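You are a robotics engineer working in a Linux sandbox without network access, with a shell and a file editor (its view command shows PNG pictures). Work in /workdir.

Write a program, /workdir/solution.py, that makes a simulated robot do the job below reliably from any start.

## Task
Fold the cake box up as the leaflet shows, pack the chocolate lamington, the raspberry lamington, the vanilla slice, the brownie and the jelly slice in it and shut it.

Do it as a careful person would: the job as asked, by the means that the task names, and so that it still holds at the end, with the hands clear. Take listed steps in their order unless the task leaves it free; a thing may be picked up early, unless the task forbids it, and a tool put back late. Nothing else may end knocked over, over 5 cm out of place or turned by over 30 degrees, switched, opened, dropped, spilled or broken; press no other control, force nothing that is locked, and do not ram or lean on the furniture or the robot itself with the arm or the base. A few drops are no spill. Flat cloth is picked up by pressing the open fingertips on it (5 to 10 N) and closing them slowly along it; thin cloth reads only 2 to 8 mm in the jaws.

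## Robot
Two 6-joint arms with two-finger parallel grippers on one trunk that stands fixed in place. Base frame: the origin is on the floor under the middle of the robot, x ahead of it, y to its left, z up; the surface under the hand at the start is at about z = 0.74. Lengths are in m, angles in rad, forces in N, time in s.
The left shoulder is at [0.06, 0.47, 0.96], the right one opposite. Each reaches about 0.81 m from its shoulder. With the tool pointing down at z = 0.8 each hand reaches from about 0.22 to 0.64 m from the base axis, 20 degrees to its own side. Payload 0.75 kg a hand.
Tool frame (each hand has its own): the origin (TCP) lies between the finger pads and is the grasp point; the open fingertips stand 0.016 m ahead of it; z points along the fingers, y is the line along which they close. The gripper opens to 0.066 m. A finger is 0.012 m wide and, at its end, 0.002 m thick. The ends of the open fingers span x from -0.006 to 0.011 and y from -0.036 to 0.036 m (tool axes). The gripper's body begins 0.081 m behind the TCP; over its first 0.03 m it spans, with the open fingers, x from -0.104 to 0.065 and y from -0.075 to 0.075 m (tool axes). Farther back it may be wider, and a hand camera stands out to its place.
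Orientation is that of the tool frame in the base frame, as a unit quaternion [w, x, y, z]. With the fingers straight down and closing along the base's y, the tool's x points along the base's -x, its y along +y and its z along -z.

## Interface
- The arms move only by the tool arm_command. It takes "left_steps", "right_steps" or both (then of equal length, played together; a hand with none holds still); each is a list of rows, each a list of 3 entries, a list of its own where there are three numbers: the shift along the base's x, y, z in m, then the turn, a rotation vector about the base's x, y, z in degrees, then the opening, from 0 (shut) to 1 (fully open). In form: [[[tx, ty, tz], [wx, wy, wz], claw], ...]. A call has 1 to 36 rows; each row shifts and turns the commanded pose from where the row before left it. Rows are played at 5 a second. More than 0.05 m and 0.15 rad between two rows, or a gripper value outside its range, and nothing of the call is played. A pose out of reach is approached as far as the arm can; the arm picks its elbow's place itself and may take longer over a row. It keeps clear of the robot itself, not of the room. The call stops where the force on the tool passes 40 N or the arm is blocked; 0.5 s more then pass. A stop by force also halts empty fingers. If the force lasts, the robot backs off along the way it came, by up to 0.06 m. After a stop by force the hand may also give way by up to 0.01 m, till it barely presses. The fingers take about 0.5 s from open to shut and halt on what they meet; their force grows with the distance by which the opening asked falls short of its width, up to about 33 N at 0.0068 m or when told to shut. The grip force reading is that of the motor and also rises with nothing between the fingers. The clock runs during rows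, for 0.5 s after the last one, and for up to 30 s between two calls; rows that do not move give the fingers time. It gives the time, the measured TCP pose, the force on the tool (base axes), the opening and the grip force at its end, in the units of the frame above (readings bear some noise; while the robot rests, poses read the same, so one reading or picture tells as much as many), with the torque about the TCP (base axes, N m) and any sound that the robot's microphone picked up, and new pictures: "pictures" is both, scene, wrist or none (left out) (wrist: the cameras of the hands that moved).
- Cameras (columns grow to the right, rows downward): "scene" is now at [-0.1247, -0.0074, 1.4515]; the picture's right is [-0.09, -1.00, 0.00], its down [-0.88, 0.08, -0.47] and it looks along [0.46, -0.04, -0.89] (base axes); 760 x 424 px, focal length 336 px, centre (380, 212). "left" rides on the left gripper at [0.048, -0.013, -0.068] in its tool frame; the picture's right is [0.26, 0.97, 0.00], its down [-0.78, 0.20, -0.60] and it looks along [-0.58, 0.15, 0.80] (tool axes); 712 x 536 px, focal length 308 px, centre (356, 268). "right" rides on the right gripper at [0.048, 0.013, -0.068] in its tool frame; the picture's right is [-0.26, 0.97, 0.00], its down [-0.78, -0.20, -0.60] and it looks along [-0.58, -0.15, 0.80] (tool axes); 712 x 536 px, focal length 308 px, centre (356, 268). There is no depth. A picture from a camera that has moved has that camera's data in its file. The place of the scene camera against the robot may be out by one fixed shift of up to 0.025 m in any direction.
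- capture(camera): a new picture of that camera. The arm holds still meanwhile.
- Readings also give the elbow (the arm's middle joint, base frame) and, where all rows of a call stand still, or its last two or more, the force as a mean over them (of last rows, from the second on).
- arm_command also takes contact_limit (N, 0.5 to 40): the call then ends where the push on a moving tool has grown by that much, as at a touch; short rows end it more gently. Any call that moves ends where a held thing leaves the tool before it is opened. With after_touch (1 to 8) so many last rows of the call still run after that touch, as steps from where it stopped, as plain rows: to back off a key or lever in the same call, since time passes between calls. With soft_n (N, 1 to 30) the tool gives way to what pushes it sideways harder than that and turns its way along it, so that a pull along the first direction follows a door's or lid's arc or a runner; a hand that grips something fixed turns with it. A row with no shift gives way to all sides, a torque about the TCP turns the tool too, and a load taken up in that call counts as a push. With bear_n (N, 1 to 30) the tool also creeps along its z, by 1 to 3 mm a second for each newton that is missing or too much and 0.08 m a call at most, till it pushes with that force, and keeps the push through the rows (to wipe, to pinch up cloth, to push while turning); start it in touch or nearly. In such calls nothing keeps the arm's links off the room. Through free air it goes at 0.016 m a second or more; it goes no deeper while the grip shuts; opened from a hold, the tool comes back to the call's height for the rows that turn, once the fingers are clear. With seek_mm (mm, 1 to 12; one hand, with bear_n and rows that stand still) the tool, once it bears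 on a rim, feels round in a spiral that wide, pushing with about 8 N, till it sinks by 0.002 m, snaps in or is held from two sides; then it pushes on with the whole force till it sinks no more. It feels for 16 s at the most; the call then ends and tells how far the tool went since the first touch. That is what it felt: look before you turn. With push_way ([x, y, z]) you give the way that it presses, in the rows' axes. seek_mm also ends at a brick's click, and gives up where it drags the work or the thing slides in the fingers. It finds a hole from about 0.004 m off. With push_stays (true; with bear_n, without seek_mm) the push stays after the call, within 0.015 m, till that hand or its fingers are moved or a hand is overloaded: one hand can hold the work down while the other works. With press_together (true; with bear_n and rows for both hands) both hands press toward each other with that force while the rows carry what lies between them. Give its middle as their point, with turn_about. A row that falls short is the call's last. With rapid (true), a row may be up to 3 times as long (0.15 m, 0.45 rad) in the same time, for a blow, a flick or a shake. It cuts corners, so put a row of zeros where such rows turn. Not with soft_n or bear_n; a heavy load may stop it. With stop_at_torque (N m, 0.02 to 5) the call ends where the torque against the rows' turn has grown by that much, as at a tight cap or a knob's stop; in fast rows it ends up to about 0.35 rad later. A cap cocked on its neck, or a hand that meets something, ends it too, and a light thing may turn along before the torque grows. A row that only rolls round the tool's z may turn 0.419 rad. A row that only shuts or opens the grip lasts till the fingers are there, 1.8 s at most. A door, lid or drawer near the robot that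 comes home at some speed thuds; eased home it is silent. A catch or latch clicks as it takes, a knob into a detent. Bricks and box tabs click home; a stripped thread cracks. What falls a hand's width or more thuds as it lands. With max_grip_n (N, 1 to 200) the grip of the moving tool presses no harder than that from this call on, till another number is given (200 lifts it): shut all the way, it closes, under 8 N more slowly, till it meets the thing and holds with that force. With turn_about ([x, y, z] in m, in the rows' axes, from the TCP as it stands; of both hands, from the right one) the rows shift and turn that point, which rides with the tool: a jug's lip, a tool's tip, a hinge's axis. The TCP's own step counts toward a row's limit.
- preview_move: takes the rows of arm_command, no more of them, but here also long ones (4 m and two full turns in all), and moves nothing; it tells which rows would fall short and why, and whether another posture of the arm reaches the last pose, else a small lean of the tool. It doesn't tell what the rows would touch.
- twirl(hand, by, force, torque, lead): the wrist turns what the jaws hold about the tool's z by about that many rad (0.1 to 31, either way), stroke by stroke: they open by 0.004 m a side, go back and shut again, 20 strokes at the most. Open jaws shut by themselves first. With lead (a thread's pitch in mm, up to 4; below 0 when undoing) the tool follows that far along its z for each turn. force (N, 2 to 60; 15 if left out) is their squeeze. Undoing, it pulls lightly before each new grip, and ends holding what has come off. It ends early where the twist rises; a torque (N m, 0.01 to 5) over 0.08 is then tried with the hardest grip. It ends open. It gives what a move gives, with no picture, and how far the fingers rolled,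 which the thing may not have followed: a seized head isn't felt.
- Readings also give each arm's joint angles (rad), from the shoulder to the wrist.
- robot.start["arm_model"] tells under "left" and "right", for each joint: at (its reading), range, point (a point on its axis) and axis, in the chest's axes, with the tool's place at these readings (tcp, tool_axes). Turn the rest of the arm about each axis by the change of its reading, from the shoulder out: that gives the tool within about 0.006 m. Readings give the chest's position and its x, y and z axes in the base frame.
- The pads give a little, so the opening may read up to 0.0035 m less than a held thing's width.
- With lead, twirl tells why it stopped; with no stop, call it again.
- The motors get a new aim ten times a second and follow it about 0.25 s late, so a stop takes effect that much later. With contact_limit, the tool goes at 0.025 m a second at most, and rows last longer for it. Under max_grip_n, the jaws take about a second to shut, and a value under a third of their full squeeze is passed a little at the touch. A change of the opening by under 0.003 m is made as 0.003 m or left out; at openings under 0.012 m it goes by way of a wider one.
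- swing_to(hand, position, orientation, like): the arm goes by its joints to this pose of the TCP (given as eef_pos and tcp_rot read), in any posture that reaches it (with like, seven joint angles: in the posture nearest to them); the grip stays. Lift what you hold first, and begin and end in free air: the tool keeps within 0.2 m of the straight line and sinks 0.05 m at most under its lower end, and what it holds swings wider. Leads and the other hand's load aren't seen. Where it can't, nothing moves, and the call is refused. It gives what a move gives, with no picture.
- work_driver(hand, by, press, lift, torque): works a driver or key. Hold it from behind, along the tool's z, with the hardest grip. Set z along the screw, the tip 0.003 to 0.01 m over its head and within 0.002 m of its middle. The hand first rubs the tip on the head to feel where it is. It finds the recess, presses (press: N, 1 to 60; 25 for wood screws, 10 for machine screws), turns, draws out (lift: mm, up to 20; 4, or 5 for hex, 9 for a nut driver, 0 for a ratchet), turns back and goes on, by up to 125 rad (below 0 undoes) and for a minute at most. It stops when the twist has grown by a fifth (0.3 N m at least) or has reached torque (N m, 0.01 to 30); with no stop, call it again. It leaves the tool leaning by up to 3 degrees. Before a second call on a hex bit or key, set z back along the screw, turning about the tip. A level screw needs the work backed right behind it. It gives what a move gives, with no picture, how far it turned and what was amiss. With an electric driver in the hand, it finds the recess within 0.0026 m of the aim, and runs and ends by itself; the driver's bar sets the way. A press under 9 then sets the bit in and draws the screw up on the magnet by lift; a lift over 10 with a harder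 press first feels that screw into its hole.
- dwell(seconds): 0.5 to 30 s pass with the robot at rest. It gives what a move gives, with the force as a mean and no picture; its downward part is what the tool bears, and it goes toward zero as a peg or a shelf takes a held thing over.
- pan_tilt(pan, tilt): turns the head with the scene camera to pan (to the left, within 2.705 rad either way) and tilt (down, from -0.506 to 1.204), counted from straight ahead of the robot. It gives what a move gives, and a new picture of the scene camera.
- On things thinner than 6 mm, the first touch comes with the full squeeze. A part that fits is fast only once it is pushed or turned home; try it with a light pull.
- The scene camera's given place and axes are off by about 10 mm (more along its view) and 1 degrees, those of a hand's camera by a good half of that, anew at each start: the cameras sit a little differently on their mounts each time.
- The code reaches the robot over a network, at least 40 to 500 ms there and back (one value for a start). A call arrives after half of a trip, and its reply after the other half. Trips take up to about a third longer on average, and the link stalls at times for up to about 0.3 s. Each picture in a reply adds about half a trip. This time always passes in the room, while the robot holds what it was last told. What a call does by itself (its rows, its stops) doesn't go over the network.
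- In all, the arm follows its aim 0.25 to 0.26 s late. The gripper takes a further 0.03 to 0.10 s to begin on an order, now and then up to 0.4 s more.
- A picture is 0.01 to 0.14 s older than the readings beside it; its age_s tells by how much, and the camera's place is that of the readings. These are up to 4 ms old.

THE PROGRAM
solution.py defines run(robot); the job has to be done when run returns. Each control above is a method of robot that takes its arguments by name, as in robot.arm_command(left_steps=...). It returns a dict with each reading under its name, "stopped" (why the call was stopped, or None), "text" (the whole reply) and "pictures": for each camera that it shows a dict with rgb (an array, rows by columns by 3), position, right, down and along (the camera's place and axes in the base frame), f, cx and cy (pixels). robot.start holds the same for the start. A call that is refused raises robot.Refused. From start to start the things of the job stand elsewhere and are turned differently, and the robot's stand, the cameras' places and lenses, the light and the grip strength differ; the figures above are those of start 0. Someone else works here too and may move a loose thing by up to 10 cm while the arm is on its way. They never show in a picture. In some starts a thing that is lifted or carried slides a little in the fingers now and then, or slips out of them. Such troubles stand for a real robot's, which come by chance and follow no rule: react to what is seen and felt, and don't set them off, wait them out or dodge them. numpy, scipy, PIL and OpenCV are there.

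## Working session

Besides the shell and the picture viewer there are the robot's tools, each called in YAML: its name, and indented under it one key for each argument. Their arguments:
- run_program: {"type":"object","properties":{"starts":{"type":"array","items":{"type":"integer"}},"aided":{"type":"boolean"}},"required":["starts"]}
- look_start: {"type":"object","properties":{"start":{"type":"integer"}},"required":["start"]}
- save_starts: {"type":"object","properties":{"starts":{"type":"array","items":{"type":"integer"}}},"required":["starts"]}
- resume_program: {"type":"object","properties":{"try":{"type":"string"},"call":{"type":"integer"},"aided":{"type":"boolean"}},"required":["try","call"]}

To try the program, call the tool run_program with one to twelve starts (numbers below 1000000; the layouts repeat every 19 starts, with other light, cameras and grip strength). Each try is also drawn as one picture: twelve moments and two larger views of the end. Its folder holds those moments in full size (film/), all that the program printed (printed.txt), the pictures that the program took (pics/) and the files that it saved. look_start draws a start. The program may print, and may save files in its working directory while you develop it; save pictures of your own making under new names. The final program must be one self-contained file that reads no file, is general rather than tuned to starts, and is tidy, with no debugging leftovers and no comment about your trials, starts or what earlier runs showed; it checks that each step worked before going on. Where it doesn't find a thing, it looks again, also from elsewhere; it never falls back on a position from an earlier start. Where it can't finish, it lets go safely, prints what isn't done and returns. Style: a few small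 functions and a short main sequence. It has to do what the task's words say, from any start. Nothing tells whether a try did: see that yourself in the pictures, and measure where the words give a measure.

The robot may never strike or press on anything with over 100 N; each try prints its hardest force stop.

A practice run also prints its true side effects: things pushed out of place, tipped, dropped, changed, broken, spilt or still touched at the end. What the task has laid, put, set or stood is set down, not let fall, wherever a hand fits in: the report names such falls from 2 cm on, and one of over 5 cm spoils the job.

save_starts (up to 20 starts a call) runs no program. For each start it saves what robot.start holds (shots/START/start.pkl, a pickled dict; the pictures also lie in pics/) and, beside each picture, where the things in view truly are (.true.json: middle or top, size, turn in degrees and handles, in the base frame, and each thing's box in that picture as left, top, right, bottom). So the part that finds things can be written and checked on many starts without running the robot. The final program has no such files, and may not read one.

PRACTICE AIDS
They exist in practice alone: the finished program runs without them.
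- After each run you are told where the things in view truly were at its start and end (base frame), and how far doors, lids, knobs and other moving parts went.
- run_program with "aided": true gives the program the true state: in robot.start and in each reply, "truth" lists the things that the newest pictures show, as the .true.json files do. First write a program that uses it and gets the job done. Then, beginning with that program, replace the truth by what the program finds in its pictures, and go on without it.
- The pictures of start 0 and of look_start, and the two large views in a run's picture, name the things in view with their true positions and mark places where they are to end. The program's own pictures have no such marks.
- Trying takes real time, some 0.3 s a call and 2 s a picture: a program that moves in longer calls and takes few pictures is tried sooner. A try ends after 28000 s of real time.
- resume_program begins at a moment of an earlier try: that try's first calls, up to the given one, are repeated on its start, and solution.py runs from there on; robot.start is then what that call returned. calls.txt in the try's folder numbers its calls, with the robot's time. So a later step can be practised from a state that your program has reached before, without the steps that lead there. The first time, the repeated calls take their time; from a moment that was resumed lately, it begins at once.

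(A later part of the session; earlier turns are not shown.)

```bash
cd /workdir; cat c1_geo.py c2_pic.py
```

```text
"""Folds the cake box, packs the five cakes and shuts the lid.

Lengths are in mm and angles in degrees. World: the robot's base axes, with z = 0 on the table.
Box frame: origin under the middle of the base, x toward the right side, y toward the lid.
"""
import re
from itertools import combinations, product

import cv2
import numpy as np
from scipy.ndimage import map_coordinates
from scipy.optimize import least_squares
from scipy.spatial.transform import Rotation

TABLE_Z = 0.74
X, Y, Z = np.eye(3)


class Failed(Exception):
    """A step that did not work, even when tried again."""


class Astray(Exception):
    """The box is not as it was thought to be."""


# ---------------------------------------------------------------- geometry

def pose(R=np.eye(3), p=(0, 0, 0)):
    T = np.eye(4)
    T[:3, :3], T[:3, 3] = R, p
    return T


def shift(x=0., y=0., z=0.):
    return pose(p=(x, y, z))


def turn(axis, degrees=1., about=(0, 0, 0)):
    R = cv2.Rodrigues(np.radians(degrees) * np.asarray(axis, float))[0]
    return pose(R, about - R @ about)


def carry(T, points):
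    return np.asarray(points, float) @ T[:3, :3].T + T[:3, 3]


def gap(A, B):
    """Shift and turn (rotation vector) that lead from pose A to pose B."""
    return np.r_[B[:3, 3] - A[:3, 3], Rotation.from_matrix(B[:3, :3] @ A[:3, :3].T).as_rotvec(degrees=True)]


def nudge(T, d):
    """Pose T shifted by d[:3] and turned by d[3:] about its own origin."""
    return shift(*d[:3]) @ turn(d[3:], about=T[:3, 3]) @ T


def sin(degrees):
    return np.sin(np.radians(degrees))


def cos(degrees):
    return np.cos(np.radians(degrees))


def heading(v):
    return np.degrees(np.arctan2(v[1], v[0]))


inv, norm = np.linalg.inv, np.linalg.norm
DOWN = turn(Y, 180)
TIPS = shift(4, 0, 16)      # from the TCP to the point between the fingertips


# ---------------------------------------------------------------- the card blank

def rectangle(x0, x1, y0, y1):
    return [(x0, y0), (x1, y0), (x1, y1), (x0, y1)]


def mirrored(outline, sx=-1, sy=1):
    return [(sx * x, sy * y) for x, y in outline][::sx * sy]


SIDE = rectangle(91.5, 144.5, -93, 93)
EAR = [(94, -93), (94, -152), (131, -152), (143, -134), (143, -93)]
WING = [(87, 153), (97, 157), (108, 166), (119, 182), (129, 204), (129, 310), (87, 327)]
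INNER = [(32, -205.7), (34, -208.7), (66, -208.7), (68, -205.7), (86.5, -205.7), (88.5, -156.5)]
# panel: (parent, a point of its crease, the way it sticks out, outline), all as the blank lies flat
PANELS = {
    'base': (None, (0, 0), 0, rectangle(-91.5, 91.5, -96.5, 96.5)),
    'right side': ('base', (91.5, 0), 0, SIDE),
    'left side': ('base', (-91.5, 0), 180, mirrored(SIDE)),
    'right front ear': ('right side', (118.5, -93), -90, EAR),
    'left front ear': ('left side', (-118.5, -93), -90, mirrored(EAR)),
    'right back ear': ('right side', (118.5, 93), 90, mirrored(EAR, 1, -1)),
    'left back ear': ('left side', (-118.5, 93), 90, mirrored(EAR, -1, -1)),
    'front wall': ('base', (0, -96.5), -90, rectangle(-91.5, 91.5, -149.5, -96.5)),
    'wall top': ('front wall', (0, -149.5), -90, rectangle(-88.5, 88.5, -156.5, -149.5)),
    'inner wall': ('wall top', (0, -156.5), -90, INNER + mirrored(INNER)),
    'back wall': ('base', (0, 96.5), 90, rectangle(-91.5, 91.5, 96.5, 150)),
    'lid': ('back wall', (0, 150), 90, rectangle(-87, 87, 150, 333)),
    'lid flap': ('lid', (0, 333), 90, [(78, 333), (67, 377), (-67, 377), (-78, 333)]),
    'right lid wing': ('lid', (87, 257), 0, WING),
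    'left lid wing': ('lid', (-87, 257), 180, mirrored(WING)),
}
NAMES = list(PANELS)
CREASES = NAMES[1:]


def flat_hinge(name):
    """Frame on a crease of the flat blank: x out along the panel, z up."""
    _, point, way, _ = PANELS[name]
    return shift(*point) @ turn(Z, way)


def panel_frames(box, angles):
    """For each panel, the pose that takes its flat outline (mid-thickness at z = 0) into the world."""
    frames = {'base': box @ shift(z=1.5)}
    for name, angle in zip(CREASES, angles):
        H = flat_hinge(name)
        frames[name] = frames[PANELS[name][0]] @ turn(H[:3, 1], -angle, H[:3, 3])
    return frames


def hangs_on(name, crease):
    return name is not None and (name == crease or hangs_on(PANELS[name][0], crease))


def edge_samples(step=5):
    """Points along the edges of all panels, on both faces and between them: panel number, place, direction."""
    rows = []
    for i, name in enumerate(NAMES):
        P = np.array(PANELS[name][3], float)
        for a, b in zip(P, np.roll(P, -1, 0)):
            n = int(norm(b - a) // step)
            rows += [(i, *(a + (j + .5) / n * (b - a)), z, *(b - a) / norm(b - a), 0)
                     for j in range(n) for z in (-1.5, 0, 1.5)]
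    rows = np.array(rows)
    return rows[:, 0].astype(int), rows[:, 1:4], rows[:, 4:]


EDGE_PANEL, EDGE_POINT, EDGE_WAY = edge_samples()
PANEL_MASKS = [cv2.fillPoly(np.zeros((800, 800), np.uint8), [np.round(PANELS[name][3]).astype(np.int32) + 400], 1) for name in NAMES]
MOVES_WITH = np.array([[hangs_on(name, crease) for crease in CREASES] for name in NAMES])


def set_after(angle, hold=0.):
    """Where a crease comes to rest after it was bent to this angle and held for so many seconds."""
    return np.maximum(0., (.6 + .003 * hold) * (angle - 15))

# ---------------------------------------------------------------- pictures

class Picture:
    """A camera's picture, with maps of what is table, card and robot."""

    def __init__(self, data):
        self.f, self.centre = data['f'], np.array([data['cx'], data['cy']]) - .5
        axes = Rotation.from_matrix(np.c_[data['right'], data['down'], data['along']]).as_matrix()
        self.given = pose(axes, 1000 * (np.array(data['position']) - TABLE_Z * Z))
        self.rgb = cv2.GaussianBlur(data['rgb'].astype(np.float32), (0, 0), .7) + 1
        self.grey = self.rgb.mean(2)
        self.red, self.warm = (np.log(self.rgb[..., i] / self.rgb[..., i + 1]) for i in (0, 1))
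        table = (self.red < -.06) & (self.warm > 0) & (self.grey > 50)
        card = (abs(self.red - .19) < .16) & (abs(self.warm - .33) < .18) & (self.grey > 80)
        colour = np.dstack([self.red, self.warm, np.log(self.grey)])
        green, brown = (np.median(colour[where], 0) if where.sum() > 300 else usual
                        for where, usual in ((table, (-.16, .14, 4.8)), (card, (.13, .26, 5.))))
        self.colour, self.light, cool = colour - green, np.exp(brown[2]), (green[1] + brown[1]) / 2 - self.warm
        dim = self.grey < .42 * self.light
        self.near = len(dim) > 500          # a hand's camera
        self.dark = cv2.dilate(opened(dim, 15 if self.near else 5).astype(np.uint8), np.ones((5, 5))) > 0
        self.card = np.clip(2 * self.colour[..., 0] / (brown[0] - green[0]) - 1, -1, 1)      # 1 card, -1 table, 0 neither
        self.card[(self.card > 0) & (cool > .04)] = 0
        self.card -= .5 * self.near * ((cool > .07) & (self.colour[..., 0] < .3) & (self.grey > 100) & (self.card > -.5))
        self.card[dim] = .7
        self.card[self.dark] = 0
        slope = np.hypot(*np.gradient(np.log(self.grey)))
        self.on_card = cv2.erode(cv2.blur(self.card, (3, 3)), np.ones((7, 7) if self.near else (3, 3))) > .3
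        self.busy = cv2.GaussianBlur(np.tanh(slope / .06), (0, 0), 1.5 if self.near else .6) * self.on_card

    def project(self, camera, points):
        d = (points - camera[:3, 3]) @ camera[:3, :3]
        return self.centre + self.f * d[..., :2] / np.maximum(d[..., 2:], 1), d[..., 2]

    def on_plane(self, camera, pixels, z=0.):
        rays = np.c_[(np.asarray(pixels) - self.centre) / self.f, np.ones(len(pixels))] @ camera[:3, :3].T
        return camera[:3, 3] + rays * ((z - camera[2, 3]) / rays[:, 2:])

    def fill(self, mask, camera, corners, value=1):
        """Draws a flat polygon, cut off where it passes behind the camera."""
        depth, kept = (corners - camera[:3, 3]) @ camera[:3, 2] - 15, []
        for i in range(len(corners)):
            if (depth[i - 1] > 0) != (depth[i] > 0):
                kept.append(corners[i] + (corners[i - 1] - corners[i]) * depth[i] / (depth[i] - depth[i - 1]))
            if depth[i] > 0:
                kept.append(corners[i])
        if kept:
            cv2.fillPoly(mask, [np.round(16 * self.project(camera, np.array(kept))[0]).astype(np.int32)], value, shift=4)

    def silhouette(self, camera, frames):
        mask = np.zeros(self.grey.shape, np.uint8)
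        for name, T in frames.items():
            outline = np.array(PANELS[name][3], float)
            for z in (-1.5, 0, 1.5):
                self.fill(mask, camera, carry(T, np.c_[outline, np.full(len(outline), z)]))
        return mask

    def depth(self, camera, frames, pixels):
        """How far from the camera the model's nearest panel lies at these pixels."""
        rays, nearest = np.c_[(pixels - self.centre) / self.f, np.ones(len(pixels))], np.full(len(pixels), np.inf)
        for name, mask in zip(NAMES, PANEL_MASKS):
            C = inv(frames[name]) @ camera
            way = rays @ C[:3, :3].T
            t = -C[2, 3] / (way[:, 2] + 1e-9)
            u, v = np.clip(C[:2, 3] + t[:, None] * way[:, :2] + 400.5, 0, 799).astype(int).T
            nearest = np.where((mask[v, u] > 0) & (t > 15), np.minimum(nearest, t), nearest)
        return nearest

    def edge_points(self, camera, frames):
        """The model's edge points that show: panel, place, pixel, outward normal, and whether card lies behind them."""
        T = np.array([frames[name] for name in NAMES])[EDGE_PANEL]
        P = np.einsum('nij,nj->ni', T[:, :3, :3], EDGE_POINT) + T[:, :3, 3]
        uv, depth = self.project(camera, P)
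        along = self.project(camera, P + .5 * np.einsum('nij,nj->ni', T[:, :3, :3], EDGE_WAY))[0] - uv
        n = along[:, ::-1] * [1, -1] / (norm(along, axis=1)[:, None] + 1e-9)
        mask = self.silhouette(camera, frames)
        ahead, behind = (sample(mask, uv + k * n, 0) for k in (1.2, -1.2))
        n[ahead > behind] *= -1
        within = (depth > 20) & (uv > 3).all(1) & (uv < np.array(mask.shape[::-1]) - 4).all(1)
        outer = within & (EDGE_POINT[:, 2] != 0) & (ahead != behind) & (sample(mask, uv + 4 * n, 0) == 0)
        inner = within & (EDGE_POINT[:, 2] == 0) & (sample(self.on_card, uv, 0) > 0)
        step = n[inner] * (1 + 2.5 * self.f / depth[inner, None])
        here, *sides = (self.depth(camera, frames, uv[inner] + k * step) - depth[inner] for k in (0, 1, -1))
        inner[inner] = (here > -4) & (np.max(sides, 0) > 12) & (np.max(sides, 0) < 500)
        keep = outer | inner
        return EDGE_PANEL[keep], P[keep], uv[keep], n[keep], inner[keep]

    def find_seams(self, uv, n, reach):
        """How far along n an edge of card shows against other card, and whether one does."""
        s = np.arange(-reach - 1, reach + 1.5, .5)
        busy = sample(self.busy, uv[:, None] + s[:, None] * n[:, None])
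        best = (busy * (1 - .3 * abs(s) / reach)).argmax(1)
        peak = np.maximum(0, busy - .7 * busy[np.arange(len(uv)), best, None]) * (abs(s - s[best, None]) < 5)
        return peak @ s / (peak.sum(1) + 1e-9), (busy.max(1) > .3) & (abs(s[best]) <= reach)

    def find_edges(self, uv, n, reach):
        """How far along n the card really ends, and whether such an edge shows at all."""
        w = max(3, reach // 4)
        s = np.arange(-reach - w, reach + w + 1)
        sums = np.c_[np.zeros(len(uv)), np.cumsum(sample(self.card, uv[:, None] + s[:, None] * n[:, None]), 1)]
        i = np.arange(w, len(s) - w)
        inside, outside = (sums[:, i] - sums[:, i - w]) / w, (sums[:, i + 1] - sums[:, i + 1 + w]) / w
        clear = np.minimum(inside, outside) > .4
        best = (np.where(clear, inside + outside, -2) - .2 * abs(s[i]) / reach).argmax(1)
        r, k = np.arange(len(uv)), i[best]
        return s[k] + (sums[r, k + 3] - sums[r, k - 2]) / 2, clear[r, best]

    def patches(self, test):
        """The patches whose colour passes this test: outline, free part of it, and colour."""
        colour = cv2.GaussianBlur(self.colour.astype(np.float32), (0, 0), 1.5 if self.near else .3)
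        mask = cv2.medianBlur(test(*colour.T).T.astype(np.uint8), 5 if self.near else 3)
        hidden = np.pad((self.dark & (colour[..., 0] < .25))[1:-1, 1:-1], 1, constant_values=1)
        hidden = cv2.dilate(hidden.astype(np.uint8), np.ones((7, 7))) > 0
        for outline in cv2.findContours(mask, cv2.RETR_EXTERNAL, cv2.CHAIN_APPROX_NONE)[0]:
            u, v = outline[:, 0].T
            if (~hidden[v, u]).sum() > 20:
                inside = cv2.fillPoly(np.zeros_like(mask), [outline], 1) > 0
                yield outline[:, 0], outline[~hidden[v, u], 0], np.median(colour[inside], 0)

    def hull(self, camera, points):
        return cv2.convexHull(self.project(camera, points)[0].astype(np.float32))[:, 0]

    def fit_block(self, camera, pixels, corners, guess):
        """The level pose at which a block with these corners has its outline on these pixels."""
        def placed(v):
            return shift(*v[:2]) @ guess @ turn(Z, v[2])

        def misfit(v):
            uv = self.project(camera, carry(placed(v), corners))[0]
            uv = uv[cv2.convexHull(uv.astype(np.float32), returnPoints=False)[:, 0]]
            n = (np.roll(uv, -1, 0) - uv)[:, ::-1] * [1, -1]
            n /= norm(n, axis=1)[:, None]
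            return np.r_[(pixels @ n.T - (n * uv).sum(1)).max(1) + v[3], v[3]]

        fits = [least_squares(misfit, [0, 0, yaw, 1.], loss='soft_l1', max_nfev=25) for yaw in (0, 45, 90, 135)]
        return placed(min(fits, key=lambda fit: fit.cost).x)


def opened(mask, size):
    """The mask without its parts that are narrower than size."""
    return cv2.morphologyEx(mask.astype(np.uint8), cv2.MORPH_OPEN, np.ones((size, size))) > 0


def sample(image, pixels, order=1):
    return map_coordinates(image, [pixels[..., 1], pixels[..., 0]], order=order, mode='nearest')


def finger_edges(width):
    """Points on the fingers' outlines (frame between the fingertips), their direction, and the way into the finger."""
    rows = []
    for s in (1, -1):
        near, far = np.array([4.9, s * width / 2, 0]), np.array([-4.8, s * width / 2, 0])
        outer, up_far, up_near = near + s * 2.45 * Y, np.array([-.352, s * .095, -1]), np.array([.213, s * .4, -1])
        for a, b, inward, n in ((near - 2 * X, far + 2 * X, -Z, 6), (far + 3 * up_far, far + 40 * up_far, X, 10),
                                (outer + 3 * up_near, outer + 22 * up_near, -X, 10)):
            rows += [(a + u * (b - a), (b - a) / norm(b - a), inward) for u in np.linspace(0, 1, n)]
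    return [np.array(column) for column in zip(*rows)]


def camera_mount(picture, given, width):
    """The hand camera's pose against the fingertips, from how the open fingers show in its picture."""
    P, way, inward = finger_edges(width)

    def outline(camera, moved=0):
        uv, along, into = (picture.project(camera, P - moved + .1 * d)[0] for d in (0, way, inward))
        n = (along - uv)[..., ::-1] * [1, -1]
        return uv, -n / norm(n, axis=-1, keepdims=True) * np.sign(((into - uv) * n).sum(-1, keepdims=True))

    grid = np.stack(np.meshgrid(*[np.arange(-18, 19, 2.)] * 3), -1).reshape(-1, 1, 3)
    uv, n = outline(given, grid)
    soft = cv2.GaussianBlur(np.clip(picture.grey, 60, 100), (0, 0), 3)
    d = np.r_[grid[(sample(soft, uv + 6 * n) - sample(soft, uv - 6 * n)).sum(1).argmax(), 0], 0, 0, 0]
    for reach in (10, 4):
        uv, n = outline(nudge(given, d))
        line = uv[:, None] + np.arange(-reach, reach + .1, .25)[:, None] * n[:, None]
        step = sample(picture.grey, line + n[:, None]) - sample(picture.grey, line - n[:, None])
        edge, seen = line[np.arange(len(uv)), step.argmax(1)], step.max(1) > 15
        d = least_squares(lambda d: np.r_[((outline(nudge(given, d))[0] - edge) * n).sum(1) * seen, d[:3] / 12, d[3:] / .5],
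                          d, loss='soft_l1').x
    return nudge(given, d)
```

```bash
cd /workdir; cat c3_rig.py
```

```text
# ---------------------------------------------------------------- the arms

ROBOT_FRONT = 175
# Balls that cover the gripper with its cameras: x, y, z from the point between the fingertips, and radius.
HAND = np.array([(0, 0, -30, 30), (0, 50, -70, 22), (0, -50, -70, 22), (0, 55, -98, 25), (0, -55, -98, 25), (0, 0, -98, 25),
                 (38, 0, -87, 25), (-85, 0, -119, 30), (0, 0, -140, 42), (0, 0, -190, 42)])


def hand_balls(poses):
    return np.array([carry(T, HAND[:, :3]) for T in poses])


def steps(rows):
    """What arm_command takes to lead through these poses and openings."""
    moves = [gap(a[0] @ inv(TIPS), b[0] @ inv(TIPS)) for a, b in zip(rows, rows[1:])]
    return [[list(d[:3] / 1000), list(d[3:]), float(np.clip(jaws / 66, 0, 1))] for d, (_, jaws) in zip(moves, rows[1:])]


class Arm:
    """Kinematics of one arm. Its poses are those of the point between the fingertips."""
    JOINTS = [0, 1, 3, 4, 5, 6]
    STIFFNESS = np.array([43, 265, 227, 10.4, 37, 10.4])    # N m for each rad

    def __init__(self, start, hand):
        model, chest = start['arm_model'][hand], 1000 * (np.array(start['chest position']) - TABLE_Z * Z)
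        self.at, self.range = (np.degrees(model[key])[self.JOINTS] for key in ('at', 'range'))
        self.points = 1000 * np.array(model['point'])[self.JOINTS] + chest
        self.axes = np.array(model['axis'])[self.JOINTS]
        self.axes /= norm(self.axes, axis=1)[:, None]
        tool = Rotation.from_matrix(np.transpose(model['tool_axes'])).as_matrix()
        self.home = pose(tool, 1000 * np.array(model['tcp']) + chest) @ TIPS
        self.shoulder = self.points[1]
        self.range[2, 0] = 22       # a straighter elbow adds no reach

    def forward(self, q):
        """The pose at these joint angles, and how it shifts and turns with each degree of each joint."""
        T, axes, points = np.eye(4), [], []
        for axis, point, angle in zip(self.axes, self.points, q - self.at):
            axes.append(T[:3, :3] @ axis)
            points.append(carry(T, point))
            T = T @ turn(axis, angle, point)
        T = T @ self.home
        return T, np.c_[np.radians(np.cross(axes, T[:3, 3] - np.array(points))), axes].T

    def inverse(self, goal, q):
        """Joint angles near q for this pose; where it is out of reach, for one close to it."""
        weight = np.array([1, 1, 1, 1.5, 1.5, 1.5])
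        for _ in range(40):
            T, J = self.forward(q)
            J, e = J * weight[:, None], gap(T, goal) * weight
            step = np.linalg.solve(J.T @ J + (.002 + 1e-3 * e @ e) * np.eye(6), J.T @ e)
            q = q + step / max(1, abs(step).max() / 20)
            if abs(step).max() < .005:
                break
        return q

    def strain(self, q, push):
        """How far past q the joints must aim for the fingertips to push with this force."""
        return np.degrees(np.degrees(self.forward(q)[1][:3]).T @ push / 1000 / self.STIFFNESS)

    def drawn_in(self, T):
        """This pose, drawn toward the shoulder if the arm would be nearly stretched there."""
        d = carry(T, (-4, 0, -216)) - self.shoulder
        return shift(*d[:2] * min(0, np.sqrt(590 ** 2 - d[2] ** 2) / norm(d[:2]) - 1)) @ T

    def posture(self, goal):
        """The elbow-up joint angles for a pose, with the wrist rolled as little as may be."""
        way = heading(goal[:3, 3] - self.shoulder)
        roll = (heading(-goal[:3, 0] + goal[:3, 2] * goal[2, 0] / (goal[2, 2] - 1)) - way + 180) % 360 - 180
        return self.inverse(goal, np.array([way * self.axes[0, 2], -10, 100, 0, 75, -roll * self.axes[0, 2]]))


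# ---------------------------------------------------------------- what is known, and how it is kept up to date

# Places in the state: each arm's joint offsets and what is left of its error where it now is,
# the error of the scene camera, the box's pose (x, y, z, roll, pitch, yaw) and its crease angles.
OFFSET = {'left': slice(0, 6), 'right': slice(6, 12)}
LOCAL = {'left': slice(12, 18), 'right': slice(18, 24), 'scene': slice(24, 30)}
BOX, ANGLES, STATE = slice(30, 36), slice(36, 50), 50
FINENESS = 1 / np.array([.1, .1, .1, .08, .08, .08])
LOCAL_SPREAD = np.array([2, 2, 2.5, .5, .5, .5])


class Rig:
    """The robot together with a Kalman filter over its own errors and the state of the box."""

    def __init__(self, robot):
        self.robot, self.now, self.solved = robot, dict(robot.start), {}
        self.arms = {hand: Arm(robot.start, hand) for hand in OFFSET}
        self.x = np.zeros(STATE)
        self.P = np.diag(np.r_[[2.5] * 12, LOCAL_SPREAD, LOCAL_SPREAD, [15] * 3, [1.2] * 3, [.05] * 20] ** 2)
        self.aim = {hand: self.reading(hand) for hand in OFFSET}        # where the motors were told to go
        self.trim = {hand: np.zeros(6) for hand in OFFSET}              # what the aim needs on top to get there
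        self.going = {hand: np.zeros(6) for hand in OFFSET}             # which way each joint last moved
        self.jaws = {hand: 66. for hand in OFFSET}
        self.mount, self.views, self.places = {}, [], {}                # hand cameras, scene pictures, cakes and board
        self.lean = None                                                # of the right hand as it shuts the lid
        self.clicked, self.firm = False, ()                             # the tabs, and the creases that they hold

    # readings

    def joints(self, hand):
        """The joint angles, steadied by the finer reading of the tool's pose."""
        key = (*self.now[hand + '_eef_pos'], *self.now[hand + '_tcp_rot'])
        if key not in self.solved:
            rough = np.degrees(self.now[hand + '_joint angles'])[Arm.JOINTS]
            T, J = self.arms[hand].forward(rough)
            J, e = J * FINENESS[:, None], gap(T, self.reading(hand)) * FINENESS
            self.solved[key] = rough + np.linalg.solve(J.T @ J + 150 * np.eye(6), J.T @ e)
        return self.solved[key]

    def reading(self, hand):
        R = Rotation.from_quat(np.roll(self.now[hand + '_tcp_rot'], -1)).as_matrix()
        return pose(R, 1000 * (np.array(self.now[hand + '_eef_pos']) - TABLE_Z * Z)) @ TIPS

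    def tool(self, hand, x=None):
        x = self.x if x is None else x
        return nudge(self.arms[hand].forward(self.joints(hand) + x[OFFSET[hand]])[0], x[LOCAL[hand]])

    def width(self, hand):
        return 1000 * self.now[hand + '_width']

    def squeeze(self, hand):
        return self.now[hand + '_grasp_force']

    def force(self, hand):
        return np.array(self.now[hand + '_force'])

    def give(self, hand):
        """About how many mm the arm yields to each newton that it presses down with."""
        return norm((self.tool(hand)[:3, 3] - self.arms[hand].shoulder)[:2]) ** 2 / 4e5

    # the box

    def box(self, x=None):
        p = (self.x if x is None else x)[BOX]
        return shift(*p[:3]) @ turn(Z, p[5]) @ turn(Y, p[4]) @ turn(X, p[3])

    def frames(self, x=None):
        return panel_frames(self.box(x), (self.x if x is None else x)[ANGLES])

    def bent(self, angles):
        """The panels' frames if these creases stood at other angles."""
        return panel_frames(self.box(), [angles.get(name, self.angle(name)) for name in CREASES])

    def hinge(self, name):
        return self.frames()[PANELS[name][0]] @ flat_hinge(name)

    def angle(self, name):
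        return self.x[ANGLES][CREASES.index(name)]

    def outline(self):
        """Points along all edges of the box."""
        return np.concatenate([carry(T, EDGE_POINT[EDGE_PANEL == i][::8]) for i, T in enumerate(self.frames().values())])

    @property
    def ceiling(self):
        """The height at which a hand clears the box."""
        return max(110., self.outline()[:, 2].max() + 42)

    def forget(self, i, value, spread):
        self.P[i, :] = self.P[:, i] = 0
        self.x[i], self.P[i, i] = value, spread ** 2

    def expect(self, name, angle, spread):
        self.forget(ANGLES.start + CREASES.index(name), angle, spread)

    def disturbed(self, mm=8., degrees=3., moved=np.eye(4)):
        """The box has been handled: moved on the table as given, and by about so much more."""
        T = moved @ self.box()
        self.x[BOX][[0, 1, 5]] = T[0, 3], T[1, 3], heading(T[:3, 0])
        self.P[BOX, BOX] += np.diag([mm, mm, 0, 0, 0, degrees]) ** 2

    # looking

    def capture(self, camera):
        reply = self.robot.capture(camera=camera)
        self.now.update(reply)
        picture = Picture(reply['pictures'][camera])
        picture.name = camera
        if camera != 'scene' and camera not in self.mount:
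            self.mount[camera] = camera_mount(picture, inv(self.reading(camera)) @ picture.given, self.width(camera))
        return picture

    def camera(self, picture, x=None):
        x = self.x if x is None else x
        if picture.name == 'scene':
            return nudge(picture.given, x[LOCAL['scene']])
        return self.tool(picture.name, x) @ self.mount[picture.name]

    def sensitivity(self, picture, x, panels, P, n):
        """How many pixels each model point moves along n for a unit of each state."""
        camera, frames, name = self.camera(picture, x), self.frames(x), picture.name
        d = (P - camera[:3, 3]) @ camera[:3, :3]
        G = picture.f / d[:, 2:] * np.c_[n, -(n * d[:, :2]).sum(1) / d[:, 2]] @ camera[:3, :3].T

        def rigid(centre):
            return np.c_[G, np.radians(np.cross(P - centre, G))]

        J = np.zeros((len(P), STATE))
        J[:, LOCAL[name]] = -rigid((camera if name == 'scene' else self.tool(name, x))[:3, 3])
        if name != 'scene':
            J[:, OFFSET[name]] = J[:, LOCAL[name]] @ self.arms[name].forward(self.joints(name))[1]
        J[:, BOX] = rigid(x[BOX][:3])
        J[:, BOX][:, 3:] = J[:, BOX][:, 3:] @ turn(Z, x[BOX][5])[:3, :3]
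        for i, crease in enumerate(CREASES):
            H = frames[crease] @ flat_hinge(crease)
            J[:, ANGLES.start + i] = -rigid(H[:3, 3])[:, 3:] @ H[:3, 1] * MOVES_WITH[panels, i]
        return J

    def fit(self, picture):
        """Fits the model's edges to those in a picture."""
        x, prior = self.x, inv(self.P)
        for reach in (40, 25, 25, 15, 10, 6, 4, 4):
            panels, P, uv, n, inner = picture.edge_points(self.camera(picture, x), self.frames(x))
            offset, seen = picture.find_edges(uv, n, reach)
            offset[inner], seen[inner] = picture.find_seams(uv[inner], n[inner], reach)
            seen[inner] &= reach <= (15 if picture.near else 6)
            J, offset = self.sensitivity(picture, x, panels[seen], P[seen], n[seen]), offset[seen]
            step, spread = np.zeros(STATE), max(1, reach / 6)
            for _ in range(6):
                weight = .15 / (spread ** 2 + (offset - J @ step) ** 2)
                information = prior + J.T @ (J * weight[:, None])
                step = np.linalg.solve(information, J.T @ (weight * offset) - prior @ (x - self.x))
            x = x + step
        self.x, self.P = x, inv(information)

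    def agreement(self, picture, frames=None):
        """Share of the picture's card and table near the model's outline that is as the model has it."""
        mask = picture.silhouette(self.camera(picture), frames or self.frames())
        band = np.ones((25, 25) if picture.near else (11, 11))
        near = cv2.dilate(mask, band) > 0
        wrong = np.maximum(0, picture.card * (1 - 2. * mask))[near].sum()
        return 1 - wrong / (abs(picture.card[near & (cv2.erode(mask, band) == 0)]).sum() + (10000 if picture.near else 1500))

    def support(self, picture):
        """How many of the model's edge points the picture bears out, less those that it belies."""
        _, _, uv, n, inner = picture.edge_points(self.camera(picture), self.frames())
        inside, outside = (sample(picture.card, uv + k * n * (1 + picture.near)) for k in (-1.5, 1.5))
        return np.where(inner, np.clip(4 * sample(picture.busy, uv) - 1.2, -1, 1), np.minimum(inside, -outside)).sum()

    def search(self, picture):
        """Finds the box anew in a scene picture, by trying its outline all over the table."""
        camera, (x, y, yaw), found = self.camera(picture), self.x[BOX][[0, 1, 5]], []
        uv = picture.project(camera, np.mgrid[-650:651:5, -650:651:5, 0:1][..., 0].transpose(1, 2, 0) + (x, y, 0))[0]
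        card = sample(np.pad(picture.card[1:-1, 1:-1], 1), uv).astype(np.float32)
        for turned in yaw + np.arange(-48, 49, 6):
            mask = picture.silhouette(camera, panel_frames(shift(x, y) @ turn(Z, turned), self.x[ANGLES]))
            shape = sample(mask, uv[45:-45, 45:-45], 0).astype(np.float32)
            match = cv2.matchTemplate(card, 2 * shape - cv2.dilate(shape, np.ones((11, 11))), cv2.TM_CCORR)
            i, j = np.unravel_index(match.argmax(), match.shape)
            found.append((match[i, j], x + 5 * (i - 45), y + 5 * (j - 45), turned))
        for i, value, spread in zip((0, 1, 5), max(found)[1:], (25, 25, 5)):
            self.forget(BOX.start + i, value, spread)
        self.fit(picture)

    def look(self, camera):
        """Takes a picture and brings the model up to date with it."""
        picture, before = self.capture(camera), (self.x.copy(), self.P.copy())
        self.disturbed(1, .3)
        self.fit(picture)
        if camera == 'scene' and self.agreement(picture) < .88:
            self.x, self.P = before
            self.search(picture)
        self.note(picture)
        if self.agreement(picture) < .7:
            self.x, self.P = before
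            self.rethink(picture)
            raise Astray
        return picture

    def rethink(self, picture):
        """Tries each crease at other angles, in case a single one is why the model does not fit a hand's picture."""
        options = [(self.agreement(picture, self.bent({name: angle})), name, angle)
                   for name in CREASES if picture.near and name not in self.firm for angle in range(0, 101, 10)]
        if options and max(options)[0] > .86:
            say('rethink', max(options))
            self.expect(*max(options)[1:], 6)
            self.fit(picture)

    def judge(self, *outcomes, hand='left'):
        """Finds out by looking which of these sets of crease angles has come about. The first is the likeliest."""
        pictures, results = [self.capture('scene'), self.capture(hand)], []
        self.disturbed()
        self.P[ANGLES, ANGLES] += np.diag([0 if name in self.firm else 16 if self.angle(name) > 20 else 1 for name in CREASES])
        x, P = self.x, self.P
        for outcome in outcomes:
            self.x, self.P = x.copy(), P.copy()
            for name, angle in outcome.items():
                self.expect(name, angle, 6)
            for picture in pictures:
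                self.fit(picture)
            score = sum(self.support(picture) + 300 * self.agreement(picture) for picture in pictures)
            results.append((score + 6 * (not results), self.x, self.P))
        _, self.x, self.P = max(results, key=lambda result: result[0])
        say('judge', *[f"{r[0]:.0f}:{','.join(f'{r[1][ANGLES][CREASES.index(c)]:.0f}' for c in o)}" for r, o in zip(results, outcomes)])
        self.note(*pictures)
        if min(map(self.agreement, pictures)) < .7:
            raise Astray

    # moving

    def motors(self, hand, goal, q):
        """The angles near q that the motors must read for the fingertips to be at goal."""
        offset = self.x[OFFSET[hand]]
        return self.arms[hand].inverse(nudge(goal, -self.x[LOCAL[hand]]), q + offset) - offset

    def lead(self, hand, angles):
        """Poses to aim at for these joint angles: each joint trails its aim by its friction."""
        arm, last, poses = self.arms[hand], self.joints(hand), []
        for q in angles:
            reach = norm((arm.forward(q)[0][:3, 3] - arm.shoulder)[:2])
            self.going[hand], last = np.clip(self.going[hand] + (q - last) / .15, -1, 1), q
            poses.append(arm.forward(q + self.going[hand] * [.1, .33 + reach / 1200, .3, .1, .1, .1])[0])
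        return poses

    def rows(self, hand, way, mm, degrees):
        """The aim and the opening before and after each row, on a way through (pose as read, opening) waypoints."""
        rows = [(self.aim[hand], self.jaws[hand])]
        for T, jaws in way:
            last, was = rows[-1]
            d = gap(last, nudge(T, self.trim[hand]))
            n = int(max(norm(d[:3]) / mm, norm(d[3:]) / degrees) - .01) + 1
            rows += [(nudge(last, u * d), was + u * (jaws - was)) for u in np.arange(1, n + 1) / n]
        return rows

    def play(self, ways, mm=10., degrees=4., **options):
        """Moves one or both hands through waypoints as read. Tells whether they got through unhindered."""
        rows = {hand: self.rows(hand, way, mm, degrees) for hand, way in ways.items()}
        count, before = max(map(len, rows.values())), {hand: self.joints(hand) for hand in ways}
        rows = {hand: r + r[-1:] * (count - len(r)) for hand, r in rows.items()}
        for first in range(0, count - 1, 36):
            self.now.update(self.robot.arm_command(**{h + '_steps': steps(r[first:first + 37]) for h, r in rows.items()}, **options))
            self.clicked |= 'click' in self.now['text']
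            short = re.search(r'out of reach.*?row (\d+).*?short by ([\d.]+) m and ([\d.]+) rad', self.now['text'])
            hindered = bool(self.now['stopped']) or 'out of reach' in self.now['text']
            if hindered:
                break
        for hand in ways:
            self.aim[hand], self.jaws[hand] = rows[hand][-1]
            if short and not self.now['stopped']:
                asked = rows[hand][first + int(short[1])][0]
                d, most = gap(asked, self.reading(hand)).reshape(2, 3), (1000 * float(short[2]), np.degrees(float(short[3])))
                self.aim[hand] = nudge(asked, (d.T * np.minimum(1, most / (norm(d, axis=1) + 1e-9))).T.ravel())
            elif hindered:
                self.aim[hand], self.trim[hand] = self.reading(hand), np.zeros(6)
            kept, i = np.exp(-norm(self.joints(hand) - before[hand]) / 60), LOCAL[hand]
            self.x[i] *= kept
            self.P[i, :] *= kept
            self.P[:, i] *= kept
            self.P[i, i] += np.diag((1.02 - kept ** 2) * LOCAL_SPREAD ** 2)
        return not hindered

    def solve(self, hand, poses):
        angles = [self.joints(hand)]
        for goal in poses:
            angles.append(self.motors(hand, goal, angles[-1]))
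        return angles[1:]

    def margin(self, hand, poses, floor=-30.):
        """By how much the joints keep inside their ranges and the hand off the robot; below 0 if out of reach."""
        arm = self.arms[hand]
        x, _, z = (hand_balls(poses) - HAND[:, 3:]).T
        q, least = None, (x - ROBOT_FRONT + np.clip(z - 190, 0, 30)).min()
        for goal in poses:
            if least < floor:
                break
            q = self.motors(hand, goal, arm.posture(goal) if q is None else q)
            missed = norm(gap(arm.forward(q + self.x[OFFSET[hand]])[0], nudge(goal, -self.x[LOCAL[hand]])))
            least = min(least, *(q - arm.range[:, 0]), *(arm.range[:, 1] - q), q[4] - 15, 180 if missed < 1 else -missed)
        return least

    def as_read(self, hand, way):
        poses, jaws, pushes = zip(*[(*waypoint, 0 * Z)[:3] for waypoint in way])
        angles = [q + self.arms[hand].strain(q, push) for q, push in zip(self.solve(hand, poses), pushes)]
        return list(zip(self.lead(hand, angles), jaws))

    def move(self, hand, *way, **options):
        """Moves a hand through waypoints: (pose, opening), or (pose, opening, force to push with).

        Where a push proves too hard, it goes on from there with a lighter one.
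        """
        for _ in range(3):
            if self.play({hand: self.as_read(hand, way)}, **options):
                return True
            if all(len(waypoint) < 3 for waypoint in way):
                break
            reached = np.argmin([norm(gap(self.tool(hand), T)) + abs(jaws - self.width(hand)) for T, jaws, *_ in way])
            way = [(T, jaws, *[.65 * f for f in push]) for T, jaws, *push in way[reached:]]
        return False

    def wait(self, seconds):
        self.now.update(self.robot.dwell(seconds=max(.5, seconds)))

    def grip(self, hand, jaws, newtons=200):
        self.jaws[hand] = jaws
        self.play({hand: [(nudge(self.aim[hand], -self.trim[hand]), jaws)]}, max_grip_n=newtons)

    def settle(self, hand, goal, jaws, tolerance=1., tries=3):
        """Goes to a pose in free air and corrects what the soft joints fall short of it."""
        if not self.move(hand, (goal, jaws), mm=15):
            return False
        for _ in range(tries):
            error = gap(self.tool(hand), goal)
            say(error, end='', level=2)
            if norm(error[:3]) < tolerance and norm(error[3:]) < tolerance:
                break
            self.trim[hand] = np.clip(self.trim[hand] + error, -15, 15)
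            self.move(hand, (goal, jaws))
        say(gap(self.tool(hand), goal), level=2)
        return norm(gap(self.tool(hand), goal)[:3]) < 5

    def press(self, hand, goal, jaws, newtons):
        """Presses the fingertips down at this pose till the motors bear about this force. Gives the push that does it."""
        asked = newtons - 22
        for _ in range(6):
            self.move(hand, (goal, jaws, -asked * Z), mm=5)
            missing = newtons - self.force(hand)[2]
            if missing < 2.5:
                break
            asked += min(.8 * missing, 12)
        return asked

    def unwind(self, hand):
        """Lifts a hand whose wrist is straight or bent back, and swings it by its joints into the usual posture."""
        arm, q = self.arms[hand], self.joints(hand)
        self.play({hand: [(arm.forward(q - u * np.array([0, 20, 10, 0, 0, 0]))[0], self.jaws[hand]) for u in np.linspace(0, 1, 6)]}, 30, 8)
        goal = arm.drawn_in(shift(*self.reading(hand)[:2, 3], self.ceiling + 100) @ DOWN)
        T, like = goal @ inv(TIPS), np.insert(np.radians(arm.posture(goal)), 2, 0)
        self.now.update(self.robot.swing_to(hand=hand, position=list(T[:3, 3] / 1000 + TABLE_Z * Z), like=list(like),
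                                            orientation=list(np.roll(Rotation.from_matrix(T[:3, :3]).as_quat(), 1))))
        self.aim[hand], self.trim[hand] = goal, np.zeros(6)

    def travel(self, hand, goal, jaws=66., height=None):
        """Goes to a pose by way of a safe height, turning the joints evenly."""
        arm = self.arms[hand]
        for _ in range(3):
            if self.joints(hand)[4] < 12:
                self.unwind(hand)
            up, over = (arm.drawn_in(shift(z=max(0, (height or self.ceiling) - T[2, 3])) @ T) for T in (self.tool(hand), goal))
            q0, q1 = self.motors(hand, up, self.joints(hand)), self.motors(hand, over, arm.posture(over))
            a, b = (arm.forward(q)[0][:3, 3] for q in (q0, q1))
            angles = [q0]
            for u in np.linspace(0, 1, int(abs(q1 - q0).max() // 7) + 2)[1:]:
                q = q0 + u * (q1 - q0)
                angles.append(arm.inverse(arm.drawn_in(pose(arm.forward(q)[0][:3, :3], a + u * (b - a))), q))
            poses = self.lead(hand, angles + [self.motors(hand, goal, q1)])
            self.trim[hand] *= [.5, .5, 1, .5, .5, .5]
            way = [(T, jaws if i else self.jaws[hand]) for i, T in enumerate(poses)]
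            if self.play({hand: way}, 35, 8, **({'max_grip_n': 200} if jaws else {})) or norm(gap(self.tool(hand), goal)) < 25:
                return
        raise Failed(f'the way of the {hand} hand is blocked')

    def park(self, hand):
        rest = shift(340, 600 if hand == 'left' else -450, 260) @ DOWN
        if norm(gap(self.tool(hand), rest)) > 50:
            self.travel(hand, rest, height=max(self.ceiling, 200))
```

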